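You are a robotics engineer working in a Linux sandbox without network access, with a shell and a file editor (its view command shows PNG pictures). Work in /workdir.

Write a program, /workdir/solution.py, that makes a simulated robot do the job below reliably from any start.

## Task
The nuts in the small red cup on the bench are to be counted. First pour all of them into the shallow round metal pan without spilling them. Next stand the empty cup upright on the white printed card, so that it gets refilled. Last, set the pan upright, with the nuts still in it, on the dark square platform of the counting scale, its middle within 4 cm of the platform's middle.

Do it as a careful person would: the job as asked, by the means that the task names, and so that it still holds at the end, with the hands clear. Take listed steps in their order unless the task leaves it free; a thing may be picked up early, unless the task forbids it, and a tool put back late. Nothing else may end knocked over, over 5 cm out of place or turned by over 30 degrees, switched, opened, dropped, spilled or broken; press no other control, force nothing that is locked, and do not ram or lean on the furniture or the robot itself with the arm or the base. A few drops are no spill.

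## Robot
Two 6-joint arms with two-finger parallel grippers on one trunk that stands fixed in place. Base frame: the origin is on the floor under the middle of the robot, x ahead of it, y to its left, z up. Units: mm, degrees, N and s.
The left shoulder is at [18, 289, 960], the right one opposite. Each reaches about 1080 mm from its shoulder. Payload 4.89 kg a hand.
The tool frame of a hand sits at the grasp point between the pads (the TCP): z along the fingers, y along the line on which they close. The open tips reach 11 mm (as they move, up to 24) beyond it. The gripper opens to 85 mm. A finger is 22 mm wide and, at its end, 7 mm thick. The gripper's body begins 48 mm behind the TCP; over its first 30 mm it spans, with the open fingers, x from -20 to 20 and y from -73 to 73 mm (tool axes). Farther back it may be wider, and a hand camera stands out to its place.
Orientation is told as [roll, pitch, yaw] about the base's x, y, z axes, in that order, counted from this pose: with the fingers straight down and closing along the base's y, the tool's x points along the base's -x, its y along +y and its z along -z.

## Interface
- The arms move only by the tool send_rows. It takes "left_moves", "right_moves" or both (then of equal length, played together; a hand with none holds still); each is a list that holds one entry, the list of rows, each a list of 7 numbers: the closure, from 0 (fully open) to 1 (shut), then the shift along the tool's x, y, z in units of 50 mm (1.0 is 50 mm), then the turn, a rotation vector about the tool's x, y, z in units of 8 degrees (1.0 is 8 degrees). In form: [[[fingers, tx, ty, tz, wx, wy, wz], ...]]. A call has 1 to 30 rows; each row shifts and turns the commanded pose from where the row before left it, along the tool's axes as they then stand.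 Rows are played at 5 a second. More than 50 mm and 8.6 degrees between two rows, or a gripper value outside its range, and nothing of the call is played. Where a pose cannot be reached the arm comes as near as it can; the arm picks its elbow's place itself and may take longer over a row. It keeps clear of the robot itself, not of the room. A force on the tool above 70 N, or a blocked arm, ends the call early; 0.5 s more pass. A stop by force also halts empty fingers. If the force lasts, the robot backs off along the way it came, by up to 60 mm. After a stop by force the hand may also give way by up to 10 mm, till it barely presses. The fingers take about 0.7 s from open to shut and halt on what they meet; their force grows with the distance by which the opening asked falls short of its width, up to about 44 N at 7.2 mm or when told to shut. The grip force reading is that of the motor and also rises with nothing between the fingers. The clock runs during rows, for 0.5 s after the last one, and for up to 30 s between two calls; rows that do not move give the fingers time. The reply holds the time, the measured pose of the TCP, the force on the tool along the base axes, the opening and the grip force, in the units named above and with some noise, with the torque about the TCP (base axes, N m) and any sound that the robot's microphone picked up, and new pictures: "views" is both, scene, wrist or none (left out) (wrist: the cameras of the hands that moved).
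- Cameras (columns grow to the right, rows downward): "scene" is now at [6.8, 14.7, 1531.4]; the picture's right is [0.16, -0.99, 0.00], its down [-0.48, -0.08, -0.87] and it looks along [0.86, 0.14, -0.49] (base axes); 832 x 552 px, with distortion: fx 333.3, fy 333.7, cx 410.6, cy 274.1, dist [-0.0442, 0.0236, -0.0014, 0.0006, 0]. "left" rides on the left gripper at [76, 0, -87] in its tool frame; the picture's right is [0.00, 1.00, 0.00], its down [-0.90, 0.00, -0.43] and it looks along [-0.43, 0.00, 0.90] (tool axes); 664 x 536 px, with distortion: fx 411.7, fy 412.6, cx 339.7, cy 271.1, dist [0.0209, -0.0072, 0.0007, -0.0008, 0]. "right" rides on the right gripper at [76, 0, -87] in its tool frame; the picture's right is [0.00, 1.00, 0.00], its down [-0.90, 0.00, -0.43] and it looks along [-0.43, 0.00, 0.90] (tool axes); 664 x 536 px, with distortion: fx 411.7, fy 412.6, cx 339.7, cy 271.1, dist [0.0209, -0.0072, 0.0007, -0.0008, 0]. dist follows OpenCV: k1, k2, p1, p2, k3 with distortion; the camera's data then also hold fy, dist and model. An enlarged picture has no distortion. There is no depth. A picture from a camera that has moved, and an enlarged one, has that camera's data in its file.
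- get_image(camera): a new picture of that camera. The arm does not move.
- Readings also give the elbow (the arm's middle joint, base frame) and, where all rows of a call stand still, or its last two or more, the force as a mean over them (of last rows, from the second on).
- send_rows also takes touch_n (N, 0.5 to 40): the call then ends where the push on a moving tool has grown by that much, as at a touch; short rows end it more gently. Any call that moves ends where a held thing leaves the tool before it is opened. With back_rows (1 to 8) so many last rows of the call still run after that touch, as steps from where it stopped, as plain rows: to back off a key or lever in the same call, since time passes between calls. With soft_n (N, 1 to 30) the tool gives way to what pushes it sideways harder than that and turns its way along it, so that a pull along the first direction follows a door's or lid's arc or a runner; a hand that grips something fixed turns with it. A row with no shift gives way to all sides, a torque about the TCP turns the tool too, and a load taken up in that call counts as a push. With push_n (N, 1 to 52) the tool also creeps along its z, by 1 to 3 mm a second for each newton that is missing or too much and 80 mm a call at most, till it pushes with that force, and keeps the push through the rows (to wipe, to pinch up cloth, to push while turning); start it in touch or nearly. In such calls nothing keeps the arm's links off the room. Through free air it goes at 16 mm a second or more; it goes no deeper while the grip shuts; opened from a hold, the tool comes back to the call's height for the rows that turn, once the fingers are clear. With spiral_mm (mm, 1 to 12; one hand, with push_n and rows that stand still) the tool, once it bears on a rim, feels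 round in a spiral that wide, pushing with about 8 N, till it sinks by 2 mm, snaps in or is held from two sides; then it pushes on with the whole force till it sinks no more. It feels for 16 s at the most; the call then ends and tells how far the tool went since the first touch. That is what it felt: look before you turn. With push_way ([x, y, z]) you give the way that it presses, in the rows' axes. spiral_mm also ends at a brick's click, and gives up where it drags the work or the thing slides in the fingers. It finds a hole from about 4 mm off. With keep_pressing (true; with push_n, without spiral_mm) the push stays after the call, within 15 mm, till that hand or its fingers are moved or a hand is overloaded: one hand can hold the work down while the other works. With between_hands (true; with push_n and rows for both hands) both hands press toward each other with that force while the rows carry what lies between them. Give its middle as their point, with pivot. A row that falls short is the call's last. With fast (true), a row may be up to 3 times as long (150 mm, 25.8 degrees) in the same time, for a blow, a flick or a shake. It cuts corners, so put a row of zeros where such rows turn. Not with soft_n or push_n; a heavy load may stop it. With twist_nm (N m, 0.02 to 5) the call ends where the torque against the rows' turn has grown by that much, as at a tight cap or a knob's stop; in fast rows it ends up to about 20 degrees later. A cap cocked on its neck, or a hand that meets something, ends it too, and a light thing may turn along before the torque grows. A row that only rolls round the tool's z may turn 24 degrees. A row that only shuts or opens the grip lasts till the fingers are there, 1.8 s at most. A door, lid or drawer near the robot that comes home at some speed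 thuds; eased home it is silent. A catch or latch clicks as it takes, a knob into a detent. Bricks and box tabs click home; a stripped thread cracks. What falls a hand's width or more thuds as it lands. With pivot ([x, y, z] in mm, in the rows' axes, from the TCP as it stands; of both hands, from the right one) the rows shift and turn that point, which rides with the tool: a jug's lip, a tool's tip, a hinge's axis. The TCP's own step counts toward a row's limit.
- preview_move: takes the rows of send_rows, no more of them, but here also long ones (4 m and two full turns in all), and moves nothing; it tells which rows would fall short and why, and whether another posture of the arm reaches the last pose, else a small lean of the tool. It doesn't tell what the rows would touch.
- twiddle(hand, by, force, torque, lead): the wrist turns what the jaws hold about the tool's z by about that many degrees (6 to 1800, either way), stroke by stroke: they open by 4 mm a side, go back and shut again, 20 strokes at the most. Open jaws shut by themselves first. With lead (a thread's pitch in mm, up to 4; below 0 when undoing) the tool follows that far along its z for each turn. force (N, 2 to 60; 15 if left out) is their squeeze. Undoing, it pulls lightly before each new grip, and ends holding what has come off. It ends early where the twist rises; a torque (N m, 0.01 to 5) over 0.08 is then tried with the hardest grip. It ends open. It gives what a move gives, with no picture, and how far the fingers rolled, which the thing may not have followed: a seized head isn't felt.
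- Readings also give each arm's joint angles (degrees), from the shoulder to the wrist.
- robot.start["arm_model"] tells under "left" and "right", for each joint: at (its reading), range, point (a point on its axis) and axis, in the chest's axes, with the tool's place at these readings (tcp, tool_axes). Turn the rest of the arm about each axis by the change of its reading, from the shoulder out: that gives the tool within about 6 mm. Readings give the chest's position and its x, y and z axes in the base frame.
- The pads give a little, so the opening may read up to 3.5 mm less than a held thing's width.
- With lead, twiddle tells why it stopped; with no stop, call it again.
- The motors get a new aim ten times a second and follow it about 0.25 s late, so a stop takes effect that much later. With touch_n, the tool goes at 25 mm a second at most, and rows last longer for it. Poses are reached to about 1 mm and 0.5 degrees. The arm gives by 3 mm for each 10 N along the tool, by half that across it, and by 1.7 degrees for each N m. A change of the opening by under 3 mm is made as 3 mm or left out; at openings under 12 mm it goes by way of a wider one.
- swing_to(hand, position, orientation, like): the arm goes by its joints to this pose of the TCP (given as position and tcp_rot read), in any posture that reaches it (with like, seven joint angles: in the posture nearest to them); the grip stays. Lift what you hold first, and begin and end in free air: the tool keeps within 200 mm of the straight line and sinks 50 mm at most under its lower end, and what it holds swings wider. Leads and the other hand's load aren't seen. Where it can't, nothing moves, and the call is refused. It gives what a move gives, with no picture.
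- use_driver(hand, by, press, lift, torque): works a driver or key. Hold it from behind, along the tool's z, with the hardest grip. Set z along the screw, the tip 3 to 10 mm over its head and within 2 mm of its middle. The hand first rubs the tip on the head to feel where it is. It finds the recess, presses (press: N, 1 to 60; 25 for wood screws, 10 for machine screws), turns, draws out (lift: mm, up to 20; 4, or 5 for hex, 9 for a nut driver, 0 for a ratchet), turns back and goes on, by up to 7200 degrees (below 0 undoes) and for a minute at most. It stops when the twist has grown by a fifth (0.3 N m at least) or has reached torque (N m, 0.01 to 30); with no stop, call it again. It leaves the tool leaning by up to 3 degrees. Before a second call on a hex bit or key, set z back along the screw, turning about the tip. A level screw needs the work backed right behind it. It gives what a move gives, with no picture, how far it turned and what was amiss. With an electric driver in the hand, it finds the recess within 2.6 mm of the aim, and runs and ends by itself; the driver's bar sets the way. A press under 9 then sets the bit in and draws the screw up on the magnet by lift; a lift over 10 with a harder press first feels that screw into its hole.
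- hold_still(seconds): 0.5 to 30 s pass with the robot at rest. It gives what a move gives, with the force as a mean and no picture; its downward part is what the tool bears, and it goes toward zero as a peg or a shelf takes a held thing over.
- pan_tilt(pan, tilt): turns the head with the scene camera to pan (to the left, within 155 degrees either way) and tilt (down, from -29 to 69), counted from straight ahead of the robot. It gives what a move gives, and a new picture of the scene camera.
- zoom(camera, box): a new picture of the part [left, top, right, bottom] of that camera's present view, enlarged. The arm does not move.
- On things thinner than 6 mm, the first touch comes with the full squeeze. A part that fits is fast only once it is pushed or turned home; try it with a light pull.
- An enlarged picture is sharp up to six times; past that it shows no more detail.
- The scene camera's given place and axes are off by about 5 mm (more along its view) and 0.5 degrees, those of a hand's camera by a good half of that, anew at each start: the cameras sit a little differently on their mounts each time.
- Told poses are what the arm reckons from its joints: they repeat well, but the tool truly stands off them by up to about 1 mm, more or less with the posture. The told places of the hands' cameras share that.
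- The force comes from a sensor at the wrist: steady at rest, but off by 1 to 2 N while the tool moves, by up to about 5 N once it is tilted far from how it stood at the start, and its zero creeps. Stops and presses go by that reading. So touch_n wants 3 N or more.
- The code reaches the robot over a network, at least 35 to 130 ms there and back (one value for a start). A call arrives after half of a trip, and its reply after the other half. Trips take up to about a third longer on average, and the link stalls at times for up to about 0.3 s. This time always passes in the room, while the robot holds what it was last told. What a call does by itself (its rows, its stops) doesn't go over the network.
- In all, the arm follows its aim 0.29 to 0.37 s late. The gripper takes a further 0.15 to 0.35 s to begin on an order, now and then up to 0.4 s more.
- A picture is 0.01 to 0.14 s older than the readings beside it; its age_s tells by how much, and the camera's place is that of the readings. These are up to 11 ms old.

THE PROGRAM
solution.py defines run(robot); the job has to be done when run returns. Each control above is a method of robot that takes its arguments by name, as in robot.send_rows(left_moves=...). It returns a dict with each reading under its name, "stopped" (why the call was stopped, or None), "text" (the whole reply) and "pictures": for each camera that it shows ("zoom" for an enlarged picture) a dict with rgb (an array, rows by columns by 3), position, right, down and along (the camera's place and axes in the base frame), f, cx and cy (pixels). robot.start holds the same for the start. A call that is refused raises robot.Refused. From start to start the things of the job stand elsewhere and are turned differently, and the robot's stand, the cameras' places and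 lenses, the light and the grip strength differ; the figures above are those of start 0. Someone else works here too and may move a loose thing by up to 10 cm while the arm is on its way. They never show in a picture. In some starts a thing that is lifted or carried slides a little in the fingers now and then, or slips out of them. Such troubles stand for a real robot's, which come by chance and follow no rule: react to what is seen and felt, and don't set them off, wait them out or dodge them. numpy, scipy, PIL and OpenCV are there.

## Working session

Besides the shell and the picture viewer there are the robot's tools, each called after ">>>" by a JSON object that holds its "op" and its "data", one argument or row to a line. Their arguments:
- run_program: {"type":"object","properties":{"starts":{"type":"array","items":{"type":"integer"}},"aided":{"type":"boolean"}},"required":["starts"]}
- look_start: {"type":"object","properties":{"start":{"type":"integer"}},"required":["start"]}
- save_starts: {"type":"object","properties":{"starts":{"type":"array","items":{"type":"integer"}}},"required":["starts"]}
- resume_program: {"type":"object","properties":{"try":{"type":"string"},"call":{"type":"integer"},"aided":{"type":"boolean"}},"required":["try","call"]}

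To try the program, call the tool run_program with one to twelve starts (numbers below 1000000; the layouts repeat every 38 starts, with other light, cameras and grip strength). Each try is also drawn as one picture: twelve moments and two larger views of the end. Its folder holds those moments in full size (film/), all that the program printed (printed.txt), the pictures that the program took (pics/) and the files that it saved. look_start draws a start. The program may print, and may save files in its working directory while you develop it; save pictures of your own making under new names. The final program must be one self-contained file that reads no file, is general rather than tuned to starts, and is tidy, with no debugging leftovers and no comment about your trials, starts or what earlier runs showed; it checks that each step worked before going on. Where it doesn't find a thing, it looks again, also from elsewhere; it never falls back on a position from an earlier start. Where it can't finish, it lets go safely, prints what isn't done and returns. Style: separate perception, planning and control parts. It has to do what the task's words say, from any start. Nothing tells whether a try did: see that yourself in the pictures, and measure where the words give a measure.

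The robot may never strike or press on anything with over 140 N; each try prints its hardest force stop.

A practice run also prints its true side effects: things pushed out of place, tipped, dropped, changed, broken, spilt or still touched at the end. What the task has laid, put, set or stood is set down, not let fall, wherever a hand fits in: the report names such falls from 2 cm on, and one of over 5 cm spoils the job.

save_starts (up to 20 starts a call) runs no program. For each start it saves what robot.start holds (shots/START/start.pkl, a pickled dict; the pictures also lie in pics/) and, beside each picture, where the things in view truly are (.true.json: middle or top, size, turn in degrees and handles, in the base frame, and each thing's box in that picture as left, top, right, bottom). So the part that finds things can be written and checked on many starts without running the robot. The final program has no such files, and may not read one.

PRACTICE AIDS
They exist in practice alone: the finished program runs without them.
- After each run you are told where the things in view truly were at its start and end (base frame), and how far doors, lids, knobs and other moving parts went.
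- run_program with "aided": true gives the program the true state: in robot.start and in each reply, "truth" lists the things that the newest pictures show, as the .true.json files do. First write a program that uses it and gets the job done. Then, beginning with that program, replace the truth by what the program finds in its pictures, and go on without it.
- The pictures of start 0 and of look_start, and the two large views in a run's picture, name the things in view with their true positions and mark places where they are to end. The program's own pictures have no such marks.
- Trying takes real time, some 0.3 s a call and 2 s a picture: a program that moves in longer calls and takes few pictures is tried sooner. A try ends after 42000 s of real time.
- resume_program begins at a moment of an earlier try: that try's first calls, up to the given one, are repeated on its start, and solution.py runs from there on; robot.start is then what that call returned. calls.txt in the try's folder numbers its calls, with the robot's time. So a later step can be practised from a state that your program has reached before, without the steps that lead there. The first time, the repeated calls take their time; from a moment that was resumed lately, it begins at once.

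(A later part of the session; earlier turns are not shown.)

```bash
cd /workdir; cat dev/p_base.py dev/p_ctrl.py dev/dbg.py dev/fake.py
```

```text
"""Pour the nuts into the pan, stand the cup on the card, set the pan on the scale.

The right hand works the cup from the side; the left hand watches the pour and carries the pan
by its wall. Parts: geometry, perception, planning, control, and the job that ties them together.
Units are mm, degrees and N, in the robot's base frame unless said otherwise.
"""
from dataclasses import dataclass, replace
from functools import partial
from itertools import chain, product, takewhile

import cv2
import numpy as np
from scipy import ndimage
from scipy.optimize import least_squares
from scipy.spatial.transform import Rotation


# =================================================================================================
# The things of the job
# =================================================================================================

@dataclass(frozen=True)
class Vessel:
    """A round, open, slightly flared vessel. Its own frame sits in the middle of its foot."""
    name: str
    rim_radius: float
    foot_radius: float
    height: float
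    grip_widths: tuple  # the least and the greatest opening of a hand that holds it
    touch: float        # the change of force that tells that it has been set down

    def radius_at(self, height):
        return self.foot_radius + (self.rim_radius - self.foot_radius) * height / self.height

    def surface(self):
        """Points on the wall and under the foot."""
        walls = [ring(self.radius_at(h), h, 24) for h in np.linspace(0, self.height, 4)]
        return np.vstack(walls + [ring(self.foot_radius / 2, 0.0, 8)])

    @property
    def flare(self):
        return np.degrees(np.arctan2(self.rim_radius - self.foot_radius, self.height))


CUP = Vessel("cup", 35.0, 31.5, 75.0, (57.0, 72.0), 3.5)
PAN = Vessel("pan", 75.0, 67.0, 50.0, (1.2, 7.5), 4.5)
BENCH_Z = 860.0
CARD_SIZE = (127.0, 76.0)
CARD_Z = BENCH_Z + 2.0
PLATFORM_SIZE = (212.0, 191.0)
PLATFORM_Z = BENCH_Z + 72.0
PLATFORM_LIP = 9.0
SCALE_SIZE = (244.0, 258.0)
SCALE_HEIGHT = 62.0

# The part of the room that the hands can work in: (least, greatest) x and y.
WORK_AREA = ((440.0, 1120.0), (-640.0, 680.0))


class Trouble(Exception):
    """A step cannot be done, or did not work."""


# =================================================================================================
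# Geometry. A pose is a 4 x 4 matrix; most functions also take stacks of them.
# =================================================================================================

X, Y, Z = np.eye(3)
FINGERS_DOWN = np.diag([-1.0, 1.0, -1.0, 1.0])


def shift(vector):
    vector = np.asarray(vector, float)
    pose = np.broadcast_to(np.eye(4), vector.shape[:-1] + (4, 4)).copy()
    pose[..., :3, 3] = vector
    return pose


def turn(axis, degrees):
    degrees = np.asarray(degrees, float)
    pose = shift(np.zeros(degrees.shape + (3,)))
    vectors = np.radians(degrees).reshape(-1, 1) * axis
    pose[..., :3, :3] = Rotation.from_rotvec(vectors).as_matrix().reshape(degrees.shape + (3, 3))
    return pose


def place_of(pose):
    return pose[..., :3, 3]


def transform(pose, points):
    """The points (n x 3), given in the pose's frame, in the frame that the pose is given in."""
    return points @ np.swapaxes(pose[..., :3, :3], -1, -2) + place_of(pose)[..., None, :]


def direction(azimuth):
    azimuth = np.radians(azimuth)
    return np.stack([np.cos(azimuth), np.sin(azimuth), np.zeros_like(azimuth)], -1)


def azimuth_of(vector):
    return np.degrees(np.arctan2(vector[..., 1], vector[..., 0]))


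def angle_between(azimuth, other):
    return np.abs((azimuth - other + 180.0) % 360.0 - 180.0)


def level_distance(a, b):
    return np.linalg.norm((np.asarray(a) - b)[..., :2], axis=-1)


def at_height(place, z):
    return np.array([place[0], place[1], z])


def offsets_in(pose, points):
    """How far the points lie from the pose's origin along its x and its y."""
    return np.abs((points - place_of(pose)) @ pose[:3, :2])


def tilt_of(pose):
    return np.degrees(np.arccos(np.clip(pose[..., 2, 2], -1, 1)))


def heading_of(pose):
    return azimuth_of(pose[..., :3, 0])


def ring(radius, height, count):
    return radius * direction(np.arange(count) * 360.0 / count) + height * Z


def rotation_between(a, b):
    """The rotation vector from pose a to pose b, in degrees about a's axes."""
    return Rotation.from_matrix(a[:3, :3].T @ b[:3, :3]).as_rotvec(degrees=True)


def box_corners(size, height):
    return np.array(list(product((-size[0] / 2, size[0] / 2), (-size[1] / 2, size[1] / 2),
                                 (0.0, height))))


def interpolate(waypoints, step, angle):
    """Poses along straight lines through the waypoints, without the first waypoint."""
    poses = []
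    for a, b in zip(waypoints[:-1], waypoints[1:]):
        way, rotation = place_of(b) - place_of(a), rotation_between(a, b)
        length = max(np.linalg.norm(way) / step, np.linalg.norm(rotation) / angle)
        count = max(1, int(np.ceil(length - 1e-6)))
        for part in np.arange(1, count + 1) / count:
            poses.append(shift(part * way) @ a @ turn(rotation, part))
    return np.array(poses)


def pose_from_reading(position, roll_pitch_yaw):
    pose = shift(position)
    pose[:3, :3] = Rotation.from_euler("xyz", roll_pitch_yaw, degrees=True).as_matrix()
    return pose @ FINGERS_DOWN


def orientation_reading(pose):
    return Rotation.from_matrix((pose @ FINGERS_DOWN)[:3, :3]).as_euler("xyz", degrees=True)


class Kinematics:
    """Closed-form joint angles of one arm, with its measures taken from the robot's arm model.

    The left arm is the mirror image of the right one. With the wrist flipped, a hand that points
    forward has its camera on top and the forearm above it.
    """

    TURNING = [0, 1, 3, 4, 5, 6]  # the third of the seven joint readings never moves

    def __init__(self, start, hand, flipped):
        model = start["arm_model"][hand]
        self.mirror = np.array([1.0, -1.0 if hand == "left" else 1.0, 1.0])
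        self.wrist_sign = -1.0 if flipped else 1.0
        self.low, self.high = np.array(model["range"])[self.TURNING].T
        base, shoulder, elbow, wrist1, wrist2, wrist3 = (
            np.array(model["point"])[self.TURNING] * self.mirror)
        along, across = direction(model["at"][0]), direction(model["at"][0] + 90.0)
        tcp = np.array(model["tcp"]) * self.mirror
        tool_z = np.array(model["tool_axes"])[2] * self.mirror
        self.base = base + np.array(start["chest position"]) * self.mirror
        self.upper = np.hypot((elbow - shoulder) @ along, (elbow - shoulder) @ Z)
        self.fore = np.hypot((wrist1 - elbow) @ along, (wrist1 - elbow) @ Z)
        self.forearm_offset = (wrist1 - base) @ across
        self.wrist_offset = (wrist2 - base) @ across
        self.tool_length = (tcp - wrist2) @ tool_z
        self.wrist_link = np.linalg.norm(np.cross(wrist3 - wrist2, tool_z))

    def solve(self, poses):
        """Joint angles, and points along the forearm and the wrist. Out of reach, the elbow is 0."""
        tool_x, tool_z = poses[..., :3, 0] * self.mirror, poses[..., :3, 2] * self.mirror
        centre = place_of(poses) * self.mirror - self.tool_length * tool_z - self.base
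        radius = np.hypot(centre[..., 0], centre[..., 1])
        q1 = azimuth_of(centre) - np.degrees(np.arcsin(np.minimum(self.wrist_offset / radius, 1)))
        along, across = direction(q1), direction(q1 + 90.0)
        q5 = self.wrist_sign * np.arccos(np.clip(np.sum(tool_z * across, -1), -1, 1))
        pitch = np.arctan2(self.wrist_sign * np.sum(tool_z * along, -1),
                           -self.wrist_sign * tool_z[..., 2])
        link = np.cos(pitch)[..., None] * along + np.sin(pitch)[..., None] * Z
        wrist2 = centre - self.wrist_link * link
        out, up = np.sum(wrist2 * along, -1), wrist2[..., 2]
        cosine = (out**2 + up**2 - self.upper**2 - self.fore**2) / (2 * self.upper * self.fore)
        q3 = np.arccos(np.clip(cosine, -1, 1))
        q2 = np.arctan2(out, up) - np.arctan2(self.fore * np.sin(q3),
                                              self.upper + self.fore * np.cos(q3))
        q6 = np.arctan2(-np.sum(np.cross(link, tool_x) * tool_z, -1), -np.sum(link * tool_x, -1))
        joints = np.stack([q1, *np.degrees([q2, q3, pitch + q2 + q3, q5, q6])], -1)
        middle = (self.low + self.high) / 2
        joints = (joints - middle + 180.0) % 360.0 - 180.0 + middle

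        wrist1 = wrist2 - (self.wrist_offset - self.forearm_offset) * across
        elbow = (self.upper * (np.sin(q2)[..., None] * along + np.cos(q2)[..., None] * Z)
                 + self.forearm_offset * across)
        points = [elbow + part * (wrist1 - elbow) for part in np.linspace(0.2, 1.0, 6)]
        points += [wrist1 - 20 * across, (wrist1 + wrist2) / 2, wrist2, (wrist2 + centre) / 2,
                   centre, centre - 20 * tool_z]
        return joints, (np.stack(points, -2) + self.base) * self.mirror

    def ease(self, joints):
        """How many degrees the joints keep from their stops, full stretch and a locked wrist."""
        stops = np.minimum(joints - self.low, self.high - joints).min(-1)
        wrist = np.abs(joints[..., 4])
        return np.minimum(stops, np.minimum(wrist - 15.0, 155.0 - wrist))

    def seven_joints(self, pose):
        return np.insert(self.solve(pose)[0], 2, 0.0).tolist()


# =================================================================================================
# Control
# =================================================================================================

class Link:
    """The robot, with its newest readings."""

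    def __init__(self, robot):
        self.robot = robot
        self.readings = dict(robot.start)

    def call(self, control, **arguments):
        try:
            reply = getattr(self.robot, control)(**arguments)
        except self.robot.Refused as refusal:
            raise Trouble(f"{control} was refused: {refusal}") from refusal
        self.readings.update(reply)
        return reply

    def look(self, camera):
        return View(self.call("get_image", camera=camera)["pictures"][camera])

    def look_over_bench(self, pan=0.0, tilt=42.0):
        """Turns the head, and enlarges the part of its picture that holds the work area."""
        view = View(self.call("pan_tilt", pan=pan, tilt=tilt)["pictures"]["scene"])
        corners = np.array(list(product(*WORK_AREA, (BENCH_Z, BENCH_Z + RELIEF_TOP / 2))))
        pixels = np.clip(view.project(corners), 0, view.size - 1)
        box = [int(value) for value in (*pixels.min(0), *pixels.max(0))]
        return View(self.call("zoom", camera="scene", box=box)["pictures"]["zoom"])


class Arm:
    """One arm with its hand, the planner for its present errand, and its grasp."""

    # For each row: mm and degrees at the most.
    BRISK, LOADED, GENTLE, POURING, FEELING = (40, 7), (22, 5), (10, 3), (5, 1.5), (1.6, 1)

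    def __init__(self, link, hand, flipped, planner_class):
        self.link, self.hand = link, hand
        self.kinematics = Kinematics(link.readings, hand, flipped)
        self.planner = planner_class(self.kinematics)
        self.closure = 1 - min(self.width / FULL_OPENING, 1)
        self.grasp = None
        picture = link.readings["pictures"][hand]
        camera = shift(picture["position"])
        camera[:3, :3] = np.transpose([picture["right"], picture["down"], picture["along"]])
        self.camera = np.linalg.inv(self.pose) @ camera
        self.camera_trim = np.zeros(3)

    def reading(self, name):
        return self.link.readings[f"{self.hand}_{name}"]

    @property
    def vessel(self):
        return self.planner.VESSEL

    @property
    def pose(self):
        return pose_from_reading(self.reading("position"), self.reading("tcp_rot"))

    @property
    def width(self):
        return self.reading("width")

    @property
    def grips(self):
        """Whether the opening is that of a hand that holds its vessel."""
        return self.vessel.grip_widths[0] < self.width < self.vessel.grip_widths[1]

    @property
    def load_pose(self):
        return self.pose @ np.linalg.inv(self.grasp)

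    def look(self):
        view = self.link.look(self.hand)
        view.position = view.position + self.pose[:3, :3] @ self.camera_trim
        return view

    def trim_camera(self, error):
        """Corrects the camera's place on the hand, given by how much it sees things too high."""
        self.camera_trim -= np.clip(error, -8.0, 8.0) * self.pose[2, :3]

    def send(self, rows, **options):
        return self.link.call("send_rows", **{f"{self.hand}_moves": [rows]}, **options)["stopped"]

    def follow(self, waypoints, pace, **options):
        """Plays the way through the waypoints. Returns why it was stopped, or None."""
        poses = [self.pose, *interpolate([self.pose, *waypoints], *pace)]
        rows = [[self.closure, *(place_of(np.linalg.inv(a) @ b) / 50).tolist(),
                 *(rotation_between(a, b) / 8).tolist()] for a, b in zip(poses[:-1], poses[1:])]
        for first in range(0, len(rows), 30):
            stopped = self.send(rows[first:first + 30], **options)
            if stopped:
                return stopped
        return None

    def move(self, waypoints, pace, **options):
        """Goes through the waypoints, and checks that the tool arrived."""
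        stopped = self.follow(waypoints, pace, **options)
        if stopped:
            raise Trouble(f"the {self.hand} hand was {stopped}")
        if not self.is_at(waypoints[-1]):
            raise Trouble(f"the {self.hand} hand did not get where it was sent")

    def is_at(self, pose):
        return (np.linalg.norm(place_of(self.pose) - place_of(pose)) < 6
                and np.linalg.norm(rotation_between(self.pose, pose)) < 3)

    def swing(self, pose):
        """Goes to the pose by the joints, into the posture that the kinematics stand for."""
        self.link.call("swing_to", hand=self.hand, position=place_of(pose).tolist(),
                       orientation=orientation_reading(pose).tolist(),
                       like=self.kinematics.seven_joints(pose))
        if not self.is_at(pose) or self.reading("joint angles")[5] * self.kinematics.wrist_sign < 0:
            raise Trouble(f"the {self.hand} arm did not take up its posture")

    def set_opening(self, opening):
        self.closure = 1 - opening / FULL_OPENING
        self.send([[self.closure, 0, 0, 0, 0, 0, 0]])

    def wait(self, seconds):
        self.link.call("hold_still", seconds=seconds)

    def lower_onto(self, level):
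        """Lowers what the hand holds till it bears on something."""
        drop = self.load_pose[2, 3] - level + SLIDE_ALLOWANCE
        if not self.follow([shift(-drop * Z) @ self.pose], self.FEELING, touch_n=self.vessel.touch):
            raise Trouble(f"what the {self.hand} hand lowered met nothing")


# ---- development only ----
import pickle, sys, time, traceback
_f=open('log.txt','w')
def _w(*a): print(*a,file=_f,flush=True)
_S={'truth':{},'n':0,'pic':0,'job':None}
def _r(v): return np.round(v,1).tolist() if isinstance(v,(np.ndarray,float,np.floating)) else v
class _Log:
    def append(s,e): _w('      .',*[round(float(x),2) if isinstance(x,(float,np.floating)) else _r(x) for x in e])
LOG=_Log()
_N={'cup':'nut cup','pan':'soil pan','card':'test card','platform':'counting scale pan top'}
def _true(name):
    t=_S['truth'].get(_N[name]); return None if t is None else np.array(t.get('centre',t.get('top')))
_call=Link.call
def _dcall(self,control,**kw):
    rep=_call(self,control,**kw); _S['n']+=1
    for t in rep.get('truth') or []:
        old=_S['truth'].get(t['name']); _S['truth'][t['name']]=t
        if old and t['name'] in _N.values() and 'centre' in t:
            d=np.array(t['centre'])-old['centre']; j=_S['job']
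            held=any(a.closure==1 and _N[a.vessel.name]==t['name'] for a in(j.left,j.right))
            if np.linalg.norm(d)>2.5 and not held: _w('!! MOVED',t['name'],old['centre'],'->',t['centre'],'tilt',t['tilt'])
    st=' < '.join(f.name for f in traceback.extract_stack()[::-1] if f.name in vars(Job) and f.name not in('run','persist'))
    h='left' if ('left_moves' in kw or kw.get('camera')=='left') else 'right'
    extra=''
    if control=='send_rows':
        extra=f"{h} n={len(kw[h+'_moves'][0])} p={rep[h+'_position']} w={rep[h+'_width']} F={rep[h+'_ft_force']} {(rep['stopped'] or '')[:110]}"
        j=_S['job']; arm=getattr(j,h); nm=arm.vessel.name
        if arm.closure==1 and _true(nm) is not None: extra+=f" inhand={np.round(transform(np.linalg.inv(arm.pose),_true(nm)[None])[0]).tolist()} tilt={_S['truth'][_N[nm]]['tilt']}"
    for c,p in (rep.get('pictures') or {}).items():
        if control in('get_image','zoom'):
            extra+=c; j=_S['job']
            pickle.dump(dict(pic={k:v for k,v in p.items() if k!='rgb'},cam=c,truth=dict(_S['truth']),where=st,tool={a.hand:a.pose for a in(j.left,j.right)},grasp={a.hand:a.grasp for a in(j.left,j.right)},seen=dict(j.last_seen)),open(f"v{_S['n']:03d}.pkl",'wb'))
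            cv2.imwrite(f"v{_S['n']:03d}.jpg",p['rgb'][...,::-1],[cv2.IMWRITE_JPEG_QUALITY,97,cv2.IMWRITE_JPEG_SAMPLING_FACTOR,cv2.IMWRITE_JPEG_SAMPLING_FACTOR_444])
    snd=[l for l in rep['text'].split('\n') if 'sound' in l.lower() or 'heard' in l.lower()]
    _w(f"{_S['n']} t={rep.get('t')} {control} [{st}] {extra}",*snd)
    return rep
Link.call=_dcall
_spot=Job.spot
def _dspot(self,name,view,anywhere=False):
    r=_spot(self,name,view,anywhere); t=_true(name)
    _w('   spot',name,None if r is None else _r(r),'' if r is None or t is None else f'err {_r((r-t)[:2])}'); return r
Job.spot=_dspot
_sih=Job.see_in_hand
def _dsih(self,arm):
    r=_sih(self,arm); nm=arm.vessel.name; t=_true(nm); c=transform(arm.load_pose,np.array([[0,0,arm.vessel.height/2]]))[0]
    _w('   inhand',_r(place_of(arm.grasp)),'tilt',_r(tilt_of(arm.load_pose)),'' if t is None else f"err {_r(c-t)} true tilt {_S['truth'][_N[nm]]['tilt']}"); return r
Job.see_in_hand=_dsih
_rel=bench_relief
def bench_relief(views,known,platform):
    r=_rel(views,known,platform); pickle.dump(dict(known=known,platform=platform,out=r,pos=[v.position for v in views]),open('relief.pkl','wb')); return r
_print=print
def print(*a,**k):
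    _print(*a,**k)
    if 'file' not in k: _w('PRINT',*a)
def run(robot):
    for t in robot.start.get('truth') or []: _S['truth'][t['name']]=t
    j=_S['job']=Job(robot); j.run()

_rng=np.random.default_rng()
def _off(lo=50,hi=100):
    return _rng.uniform(lo,hi)*direction(_rng.uniform(0,360))
def _valid(job,p,room):
    w=job.world; i=np.round(w.index(p)[:2]).astype(int); return w.free[i[0],i[1]]>room
def _shifted(job,name,room,other=None):
    for _ in range(500):
        p=job.last_seen[name]+_off()
        if _valid(job,p,room) and (other is None or level_distance(p,job.last_seen[other])>130): return p
    return job.last_seen[name]
_sv=Job.survey
def _fsv(self):
    _sv(self)
    p=_shifted(self,'cup',50,'pan'); _w('FAKE cup',_r(p-self.last_seen['cup'])); self.note('cup',p)
    p=_shifted(self,'card',45); _w('FAKE card',_r(p-self.last_seen['card'])); self.card=shift(p-self.last_seen['card'])@self.card; self.note('card',p)
Job.survey=_fsv
_lc=Job.locate; _once=[]
def _flc(self,name):
    r=_lc(self,name)
    if name=='pan' and self.right.grasp is not None and not _once:
        _once.append(1); p=_shifted(self,'pan',80); _w('FAKE pan',_r(p-r)); self.note('pan',p); return p
    return r
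Job.locate=_flc
```

```bash
cd /workdir; cat dev/p_see.py
```

```text
# =================================================================================================
# Perception
# =================================================================================================

CELL = 5.0
GRID = np.stack(np.meshgrid(np.arange(*WORK_AREA[0], CELL), np.arange(*WORK_AREA[1], CELL),
                            indexing="ij"), -1)
RELIEF_TOP = 200.0
LOW_RELIEF = 10.0


class View:
    """A picture with its camera."""

    def __init__(self, picture):
        self.rgb = np.asarray(picture["rgb"], np.float32)
        self.position = np.asarray(picture["position"], float)
        self.axes = np.array([picture["right"], picture["down"], picture["along"]], float)
        self.focal = np.array([picture["f"], picture.get("fy", picture["f"])], float)
        self.centre = np.array([picture["cx"], picture["cy"]], float)
        self.distortion = np.asarray(picture.get("dist", np.zeros(5)), float)
        self.size = np.array(self.rgb.shape[1::-1])

    def project(self, points):
        local = (points - self.position) @ self.axes.T
        depth = np.maximum(local[..., 2], 1e-3)
        x, y = np.clip(local[..., 0] / depth, -2, 2), np.clip(local[..., 1] / depth, -2, 2)
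        k1, k2, p1, p2, k3 = self.distortion
        r2 = x * x + y * y
        gain = np.maximum(1 + r2 * (k1 + r2 * (k2 + r2 * k3)), 0.7)
        bent = np.stack([x * gain + 2 * p1 * x * y + p2 * (r2 + 2 * x * x),
                         y * gain + p1 * (r2 + 2 * y * y) + 2 * p2 * x * y], -1)
        return bent * self.focal + self.centre

    def shows(self, pixels, border=2):
        return np.all((pixels >= border) & (pixels < self.size - border), axis=-1)

    def pixels_per_mm(self, point):
        return self.focal[0] / max((point - self.position) @ self.axes[2], 1.0)

    def outline_mask(self, points, grow=0.0):
        """The pixels within the convex outline of the points, grown by so many mm."""
        mask = np.zeros(self.rgb.shape[:2], np.uint8)
        hull = cv2.convexHull(np.round(self.project(points)).astype(np.int32))
        cv2.fillConvexPoly(mask, hull, 1)
        if grow:
            width = max(1, round(2 * grow * self.pixels_per_mm(points.mean(0))))
            cv2.polylines(mask, [hull], True, 1, min(width, 200))
        return mask.astype(bool)


def sample(image, pixels):
    pixels = np.asarray(pixels, np.float32)
    return cv2.remap(image, pixels[..., 0], pixels[..., 1], cv2.INTER_LINEAR,
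                     borderMode=cv2.BORDER_REPLICATE)


def blur(image, sigma):
    return cv2.GaussianBlur(image, (0, 0), sigma)


def redness(rgb):
    return (rgb[..., 0] - rgb[..., 1:].max(-1)) / (rgb[..., 0] + 12.0)


class TopView:
    """A view, redrawn as the level plane at height z looks from straight above."""

    def __init__(self, view, z, step, near=None, reach=None):
        area = WORK_AREA if near is None else [(v - reach, v + reach) for v in near[:2]]
        xs, ys = (np.arange(low, high, step) for low, high in area)
        self.points = np.stack(np.meshgrid(xs, ys, [z], indexing="ij"), -1)[:, :, 0]
        self.step = step
        pixels = view.project(self.points)
        self.seen = view.shows(pixels, border=4)
        spread = 0.4 * step * view.pixels_per_mm(self.points[self.seen].mean(0)
                                                 if self.seen.any() else self.points[0, 0])
        self.rgb = sample(blur(view.rgb, max(spread, 0.6)), pixels)

    def edges(self, image, faint):
        """The gradient of the image's logarithm as x + iy, with all clear edges of length 1."""
        smooth = blur(np.log(image + 15.0), 1.0)
        gradient = np.gradient(smooth, axis=0) + 1j * np.gradient(smooth, axis=1)
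        return gradient / np.hypot(np.abs(gradient), faint) * self.seen

    def correlate(self, field, outline, weights):
        """At each cell, the mean of field times weight over the outline laid around that cell."""
        cells = outline[:, :2] / self.step
        half = int(np.abs(cells).max()) + 2
        kernel = np.zeros((2 * half + 1, 2 * half + 1), complex)
        corner = np.floor(cells).astype(int)
        for offset in product((0, 1), repeat=2):
            share = np.prod(1 - np.abs(corner + offset - cells), axis=1)
            np.add.at(kernel, tuple((corner + offset + half).T), share * weights / len(weights))
        parts = [cv2.filter2D(np.float32(part(field)), -1, np.float32(part(kernel)),
                              borderType=cv2.BORDER_CONSTANT) for part in (np.real, np.imag)]
        return parts[0] + parts[1]

    def peak(self, score):
        """The place of the best score, finer than a cell, and that score."""
        inner = score[1:-1, 1:-1]
        i, j = np.add(np.unravel_index(inner.argmax(), inner.shape), 1)
        point = self.points[i, j].copy()
        for axis, (before, here, after) in enumerate((score[i - 1:i + 2, j], score[i, j - 1:j + 2])):
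            bend = min(before - 2 * here + after, -1e-6)
            point[axis] += self.step * np.clip((before - after) / (2 * bend), -0.5, 0.5)
        return point, float(score[i, j])


def circle_score(top, radius):
    """How much of a circle of about that radius shows around each cell: 1 for all of it."""
    edges = top.edges(top.rgb.mean(-1), faint=0.015)**2
    normals = ring(1.0, 0.0, 180)
    weights = (normals[:, 0] + 1j * normals[:, 1])**2
    return np.max([top.correlate(edges, normals * (radius + change), weights)
                   for change in (-2.0, -0.5, 1.0)], axis=0)


def believable(top, best_within, near, sure, likely):
    """The match to believe, or None. best_within gives a match and its score for a mask of cells.

    A clear match counts anywhere, a partly hidden one only where the thing is expected; and that
    place is given up only for a match that is plainly better.
    """
    match, best = best_within(np.ones_like(top.seen))
    LOG.append((sure, best))
    if near is not None:
        expected, score = best_within(level_distance(top.points, near) < 15.0)
        LOG.append(('local', score))
        if score >= max(likely, (0.9 if best >= sure else 0.75) * best):
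            return expected
    return match if best >= sure else None


def floor_under_pan(places, platform):
    """The height at which a pan would stand at these places: on bench, platform or its lip."""
    if platform is None:
        return np.full(places.shape[:-1], BENCH_Z)
    inside = (np.divide(PLATFORM_SIZE, 2) - offsets_in(platform, places)).min(-1)
    return np.select([inside > PAN.foot_radius - 2, inside > -10],
                     [PLATFORM_Z, PLATFORM_Z + PLATFORM_LIP], BENCH_Z)


def pan_scores(view, near, platform):
    """For each cell, how well the circles of a pan's rim and foot fit, were it standing there."""
    top = TopView(view, BENCH_Z, 1.5, near, 220.0)
    floors = floor_under_pan(top.points, platform)
    score = np.zeros(floors.shape)
    for floor in np.unique(floors):
        rim, foot = (circle_score(TopView(view, floor + height, 1.5, near, 220.0), radius)
                     for height, radius in ((PAN.height, PAN.rim_radius), (1.0, PAN.foot_radius)))
        score += (floors == floor) * (0.6 * rim + 0.4 * ndimage.maximum_filter(foot, 3))
    return top, score


def find_pan(view, near=None, platform=None):
    """The middle of the pan's foot, or None."""
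    top, score = pan_scores(view, near, platform)
    point = believable(top, lambda mask: top.peak(score * mask), near, 0.6, 0.4)
    return None if point is None else at_height(point, floor_under_pan(point, platform))


def pan_stands_at(view, foot):
    """Whether the pan still stands on the bench where this camera, from this place, found it."""
    top, score = pan_scores(view, foot, None)
    LOG.append(('still', score[level_distance(top.points, foot) < 4.0].max(), score.max()))
    return score[level_distance(top.points, foot) < 4.0].max() >= max(0.45, 0.86 * score.max())


def find_rectangle(top, edges, allowed, size, hidden=None):
    """The rectangle of that size with the most edges rising inward: its pose and score.

    Where the outline runs through hidden cells, it gets the benefit of the doubt.
    """
    outline, inward = [], []
    for normal, (across, along) in ((X, size), (-X, size), (Y, size[::-1]), (-Y, size[::-1])):
        steps = np.arange(-along / 2 + 3, along / 2 - 2, top.step)[:, None]
        outline.append(normal * across / 2 + steps * np.cross(Z, normal))
        inward.append(np.full(len(steps), -normal[0] - 1j * normal[1]))
    outline, inward = np.vstack(outline), np.concatenate(inward)

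    def best_at(yaw):
        turned = transform(turn(Z, yaw), outline)
        score = top.correlate(edges, turned, inward * np.exp(1j * np.radians(yaw)))
        if hidden is not None:
            score += 0.8 * top.correlate(hidden, turned, np.ones(len(turned)))
        point, best = top.peak(score * allowed)
        return point, yaw, best

    rough = max(map(best_at, np.arange(0.0, 180.0, 4.0)), key=lambda found: found[2])
    point, yaw, best = max(map(best_at, rough[1] + np.arange(-2.0, 2.1)), key=lambda found: found[2])
    return shift(point) @ turn(Z, yaw), best


def hue_of(rgb):
    """Blue and green against red, whatever the brightness."""
    logs = np.log(rgb + 8.0)
    return logs[..., :0:-1] - logs[..., :1]


def bench_colour(view):
    """The bench is the bluest of the large, light surfaces in the middle of the work area."""
    top = TopView(view, BENCH_Z, 5.0, np.mean(WORK_AREA, axis=1), 330.0)
    colours = top.rgb[top.seen & (top.rgb.mean(-1) > 60)]
    if len(colours) < 2:
        return np.full(3, 128.0)
    blueness = hue_of(colours)[:, 0]
    return np.median(colours[blueness >= np.percentile(blueness, 50)], axis=0)


def find_card(view, near=None, cup=None):
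    """The card's pose, found as a white rectangle on the bench, also behind a cup; or None."""
    top = TopView(view, CARD_Z, 2.0, near, 220.0)
    white = top.rgb[..., 0] > 1.15 * bench_colour(view)[0]
    white &= redness(top.rgb) < 0.2
    allowed = cv2.blur(np.float32(white & top.seen), (55, 55)) > 0.08
    edges = top.edges(top.rgb[..., ::2].mean(-1), faint=0.02)
    hidden = None
    if cup is not None:
        covered = np.float32(view.outline_mask(cup + CUP.surface(), grow=2.0))
        hidden = sample(covered, view.project(top.points)) * top.seen
        edges *= 1 - hidden
    return believable(top, lambda mask: find_rectangle(top, edges, allowed & mask, CARD_SIZE, hidden),
                      near, 0.8, 0.35 if cup is None else 0.6)


def find_platform(view, near=None):
    """The pose of the scale's platform, found as a dark rectangle inside its lip; or None."""
    top = TopView(view, PLATFORM_Z + PLATFORM_LIP, 3.0, near, 250.0)
    brightness = top.rgb.mean(-1)
    dark = (brightness < 0.85 * bench_colour(view).mean()) & (redness(top.rgb) < 0.35)
    allowed = cv2.blur(np.float32(dark & top.seen), (50, 50)) > 0.7
    edges = -top.edges(brightness, faint=0.03)
    pose = believable(top, lambda mask: find_rectangle(top, edges, allowed & mask, PLATFORM_SIZE),
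                      near, 0.7, 0.45)
    return None if pose is None else shift(-PLATFORM_LIP * Z) @ pose


def cup_outline(view, pose):
    """Points on the cup's outline in the view, in its own frame, with a point outside of each.

    They lie on the far part of the rim and on the upper part of the wall's two sides.
    """
    camera = transform(np.linalg.inv(pose), view.position[None])[0]
    grazing = np.degrees(np.arccos(min(CUP.radius_at(camera[2]) / np.hypot(*camera[:2]), 1.0)))
    azimuths = list(azimuth_of(camera) + np.linspace(grazing + 4, 356 - grazing, 50))
    heights = [CUP.height - 0.6] * len(azimuths)
    if grazing > 20:
        for side, height in product((1, -1), np.linspace(CUP.height - 30, CUP.height - 4, 6)):
            azimuths.append(azimuth_of(camera) + side * grazing)
            heights.append(height)
    outward, heights = direction(np.array(azimuths)), np.array(heights)[:, None]
    points = outward * CUP.radius_at(heights) + heights * Z
    along = np.where(heights > CUP.height - 1, np.cross(Z, outward), Z)
    return points, along, outward


def fit_cup(view, pose_for, guess, spread, reaches):
    """Fits the cup's outline to the edge of its red. Returns the pose and the share that fits."""
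    red = blur(np.clip(redness(blur(view.rgb, 0.8)), 0.1, 0.55), 0.8)
    values, spread = np.array(guess, float), np.array(spread, float)
    for reach in reaches:
        pose = pose_for(values)
        points, along, outward = cup_outline(view, pose)
        pixels = view.project(transform(pose, points))
        tangents = view.project(transform(pose, points + along)) - pixels
        normals = tangents[:, ::-1] * [1, -1] / np.linalg.norm(tangents, axis=1, keepdims=True)
        outside = view.project(transform(pose, points + outward)) - pixels
        normals *= np.sign(np.sum(normals * outside, axis=1, keepdims=True))
        scale = view.pixels_per_mm(transform(pose, points).mean(0))
        offsets = np.arange(-reach * scale - 2, reach * scale + 2.1, 0.5)
        profiles = sample(red, pixels[:, None] + offsets[:, None] * normals[:, None])
        drops = profiles[:, :-4] - profiles[:, 4:]
        found = (drops.max(1) > 0.04) & view.shows(pixels)
        if found.sum() < 12:
            return pose, 0.0
        edges = pixels + offsets[2:-2][drops.argmax(1), None] * normals

        def misses(trial):
            gaps = np.sum((view.project(transform(pose_for(trial), points)) - edges) * normals, 1)
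            return np.concatenate([gaps[found], (trial - guess) / spread])

        fit = least_squares(misses, values, loss="cauchy", f_scale=max(1.0, 0.15 * reach * scale))
        values = fit.x
    fitting = np.abs(fit.fun[:found.sum()]) < max(1.2, 0.7 * scale)
    return pose_for(values), fitting.sum() / len(points)


def find_cup(view, near=None):
    """The middle of the foot of the cup, standing upright on the bench; or None."""
    top = TopView(view, BENCH_Z + CUP.height, 2.0, near, 180.0)
    red = np.clip((redness(top.rgb) - 0.2) / 0.2, 0, 1) * top.seen
    inside, outside = (top.correlate(red, ring(CUP.rim_radius + change, 0.0, 90), np.ones(90))
                       for change in (-3.0, 6.0))
    point, best = top.peak(np.where(inside > 0.6, inside - outside, 0.0))
    if best < 0.3:
        LOG.append(('cup', best))
        return None
    pose, share = fit_cup(view, shift, point - CUP.height * Z, (50, 50, 1.5), (8, 4, 2))
    LOG.append(('cup', best, share))
    return at_height(place_of(pose), BENCH_Z) if share > 0.45 else None


def held_cup(view, tool, grasp):
    """The grasp as the hand's own camera shows it, or None if the cup is not in the hand.

    Between the pads the cup can slide along its axis and along the fingers, and turn about the
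    line on which they close.
    """
    def pose_for(values):
        along_axis, forward, sideways, pitch = values
        moved = turn(Y, pitch) @ np.linalg.inv(grasp) @ shift([forward, sideways, along_axis])
        return tool @ moved

    red = blur(np.clip(redness(view.rgb), 0.1, 0.55), 2.0)

    def contrast(values):
        pose = pose_for(values)
        points, _, outward = cup_outline(view, pose)
        inside, outside = (view.project(transform(pose, points + side * outward)[None])
                           for side in (-3.0, 3.0))
        return np.mean((sample(red, inside) - sample(red, outside)) * view.shows(outside))

    fits = []
    for pitch in (0.0, 12.0):
        guesses = product(np.arange(-36.0, 31.0, 4.0), np.arange(-16.0, 21.0, 4.0), [0.0], [pitch])
        fits.append(fit_cup(view, pose_for, max(guesses, key=contrast), (30, 20, 5, 4), (5, 3, 1.5)))
    pose, share = max(fits, key=lambda fit: fit[1])
    LOG.append(('held', share))
    return np.linalg.inv(leaned_to_floor(view, pose)) @ tool if share > 0.5 else None


def leaned_to_floor(view, cup):
    """The cup's pose, leaned about its mouth if its bare floor clearly shows elsewhere.

    Seen from nearly straight above, the rim alone does not tell how the cup leans.
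    """
    leans = np.arange(-30.0, 31.0)
    poses = cup @ shift(CUP.height * Z) @ turn(Y, leans) @ shift(-CUP.height * Z)
    mouth = np.float32(mouth_mask(view, cup))
    score = np.zeros(len(leans))
    for radius in CUP.foot_radius - np.arange(1.0, 4.0):
        floor = ring(radius, 2.5, 60)
        shown = sample(mouth, view.project(transform(poses, floor)))
        agreement = circle_agreement(view, poses, floor, 2.0, faint=0.005) * shown
        score = np.maximum(score, agreement.sum(1) / np.maximum(shown.sum(1), 36))
    best = score.argmax()
    LOG.append(('floor', leans[best], score[best]))
    return poses[best] if score[best] > 0.52 and abs(leans[best]) > 6 else cup


def mouth_mask(view, cup):
    return view.outline_mask(transform(cup, ring(CUP.rim_radius - 4.5, CUP.height, 40)))


def circle_agreement(view, poses, points, tolerance, faint):
    """For points on circles around the poses' z: how well an edge runs along, from -1 to 1."""
    grey = blur(np.log(view.rgb.mean(-1) + 15.0), 1.2)
    gradient = np.gradient(grey, axis=1) + 1j * np.gradient(grey, axis=0)
    edges = (gradient / np.hypot(np.abs(gradient), faint))**2
    pixels = view.project(transform(poses, points))
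    found = sample(blur(np.float32(np.dstack([edges.real, edges.imag])), tolerance), pixels)
    tangents = (view.project(transform(poses @ turn(Z, 1.0), points)) - pixels) @ [1, 1j]
    normals = -(tangents / np.maximum(np.abs(tangents), 1e-9))**2
    return (found[..., 0] * normals.real + found[..., 1] * normals.imag) * view.shows(pixels)


def nuts_in_cup(view, cup):
    """Whether small grey things show through the mouth of the cup at that pose.

    The bare floor can gleam grey too, but it does so evenly.
    """
    rgb = blur(view.rgb, 1.5)
    green = np.uint8(60 * np.log(rgb[..., 1] / 12 + 1))
    specks = cv2.absdiff(green, cv2.medianBlur(green, 41)) > 18
    specks &= mouth_mask(view, cup) & (rgb[..., 1] > 0.5 * rgb[..., 0])
    LOG.append(('nuts', int(ndimage.binary_opening(specks, np.ones((3, 3))).sum())))
    return ndimage.binary_opening(specks, np.ones((3, 3))).sum() > 100


def nuts_in_pan(view, foot):
    """Whether the floor of the pan that stands there shows speckled instead of smooth."""
    top = TopView(view, foot[2] + 4.0, 1.0, foot, PAN.foot_radius)
    mouth = view.outline_mask(foot + ring(PAN.rim_radius - 8, PAN.height, 40))
    floor = top.seen & (level_distance(top.points, foot) < PAN.foot_radius - 8)
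    floor &= sample(np.float32(mouth), view.project(top.points)) > 0.5
    grey = np.log(top.rgb.mean(-1) + 15.0)
    speckled = floor & (np.abs(blur(grey, 1.0) - blur(grey, 3.0)) > 0.06)
    LOG.append(('speckled', int(speckled.sum())))
    return speckled.sum() > 200


def held_pan(view, tool, grasp):
    """The grasp as the hand's own camera shows it, or None if the pan is not in the hand.

    The circles of the rim and of the floor are laid over the picture's edges for all the ways in
    which the wall can sit between the pads.
    """
    circles = np.vstack([ring(PAN.rim_radius - 0.7, PAN.height, 60),
                         ring(PAN.foot_radius - 1.2, 2.0, 40)])
    weights = np.where(circles[:, 2] > 10, 1.0, 0.7)

    def poses_for(values):
        slide, yaw, roll, sag, across = values.T
        moved = shift(slide[:, None] * Z + across[:, None] * Y)
        return tool @ moved @ turn(Z, yaw) @ turn(Y, roll) @ turn(X, sag) @ np.linalg.inv(grasp)

    steps, spread = np.array([2.0, 3.0, 3.0, 2.5, 1.5]), np.array([60.0, 40.0, 25.0, 15.0, 8.0])
    values = np.array(list(product(range(-10, 17), range(-5, 6), range(-5, 6), (-1, 0, 1), [0])))
    values = values * steps
    nudges = np.array(list(product((-1, 0, 1), repeat=5)))
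    for sigma, part in ((5.0, 0.6), (3.5, 0.5), (2.5, 0.35), (1.5, 0.25), (1.0, 0.15), (1.0, 0.1)):
        agreement = circle_agreement(view, poses_for(values), circles, sigma, faint=0.015)
        score = np.average(agreement, axis=1, weights=weights)
        score *= 1 - 0.5 * np.sum((values / spread)**2, axis=1)
        leaders = values[np.argsort(-score)[:25]]
        values = (leaders[:, None] + part * steps * nudges).reshape(-1, 5)
    LOG.append(('heldpan', score.max(), leaders[0].round(1).tolist()))
    return np.linalg.inv(poses_for(leaders[:1])[0]) @ tool if score.max() > 0.15 else None


def bare_bench(view):
    """The pixels that have the bench's colour, in light or in shade."""
    rgb, bench = blur(view.rgb, 1.5), bench_colour(view)
    off_hue = hue_of(rgb) - hue_of(bench)
    brightness = rgb.mean(-1) / bench.mean()
    bare = (np.abs(off_hue).max(-1) < 0.085) & (brightness > 0.45) & (brightness < 1.45)
    return cv2.morphologyEx(np.uint8(bare), cv2.MORPH_OPEN, np.ones((5, 5), np.uint8)) > 0


def bench_relief(views, known, platform):
    """How high the things that stay on the bench may reach, and which cells lie on the bench.

    A cell is taken where some view shows a strange thing on it and none shows bare bench. What
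    stands there ends below the first line of sight over it that meets bare bench. The first view
    has to show the whole work area; known holds, for each view, the outlines that are not strange.
    """
    levels = np.arange(0.0, RELIEF_TOP, CELL)
    columns = np.concatenate([np.broadcast_to(GRID[:, :, None], GRID.shape[:2] + (len(levels), 2)),
                              np.broadcast_to(BENCH_Z + levels[:, None],
                                              GRID.shape[:2] + (len(levels), 1))], axis=-1)
    heights = np.full(GRID.shape[:2], RELIEF_TOP)
    strange = np.zeros(GRID.shape[:2], bool)
    on_bench = None
    for view, outlines in zip(views, known):
        explained = np.any([view.outline_mask(points, grow=12.0) for points in outlines], axis=0)
        kinds = np.where(explained, 1, np.where(bare_bench(view), 2, 3))
        pixels = view.project(columns)
        column, row = np.moveaxis(np.clip(np.round(pixels), 0, view.size - 1).astype(int), -1, 0)
        kinds = np.where(view.shows(pixels), kinds[row, column], 0)
        bare = kinds == 2
        heights = np.minimum(heights, np.where(bare.any(-1), levels[bare.argmax(-1)], RELIEF_TOP))
        strange |= kinds[..., 0] == 3
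        if on_bench is None:
            on_bench = bench_top(bare[..., 0], np.isin(kinds[..., 0], (1, 2)))
    heights = np.where(strange & on_bench, heights, 0.0)
    heights = ndimage.grey_closing(ndimage.grey_opening(heights, size=4), size=11)

    local = offsets_in(platform, columns[:, :, 0])
    for size, height in ((SCALE_SIZE, SCALE_HEIGHT),
                         (PLATFORM_SIZE, PLATFORM_Z + PLATFORM_LIP - BENCH_Z),
                         (np.subtract(PLATFORM_SIZE, 14), PLATFORM_Z - BENCH_Z)):
        heights[np.all(local <= np.divide(size, 2), axis=-1)] = height
    return heights, on_bench


def bench_top(bare, passable):
    """The cells within the outline of the largest stretch of bare bench."""
    labels, count = ndimage.label(ndimage.binary_opening(passable, iterations=2))
    if count == 0 or not bare.any():
        raise Trouble("the bench is not in sight")
    largest = 1 + np.argmax(ndimage.sum(bare, labels, np.arange(1, count + 1)))
    cells = np.argwhere((labels == largest) & bare)[:, ::-1].astype(np.int32)
    mask = cv2.fillConvexPoly(np.zeros(bare.shape, np.uint8), cv2.convexHull(cells), 1)
    return ndimage.binary_erosion(mask, iterations=2, border_value=1)


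def finger_outlines(view, camera):
    """Points around each open finger of the hand that took the view; camera is in its frame."""
    pose = shift(view.position)
    pose[:3, :3] = view.axes.T
    corners = np.array(list(product((-14.0, 14.0), (42.0, 74.0), (-45.0, 8.0))))
    return [transform(pose @ np.linalg.inv(camera), corners * [1, side, 1]) for side in (1, -1)]
```

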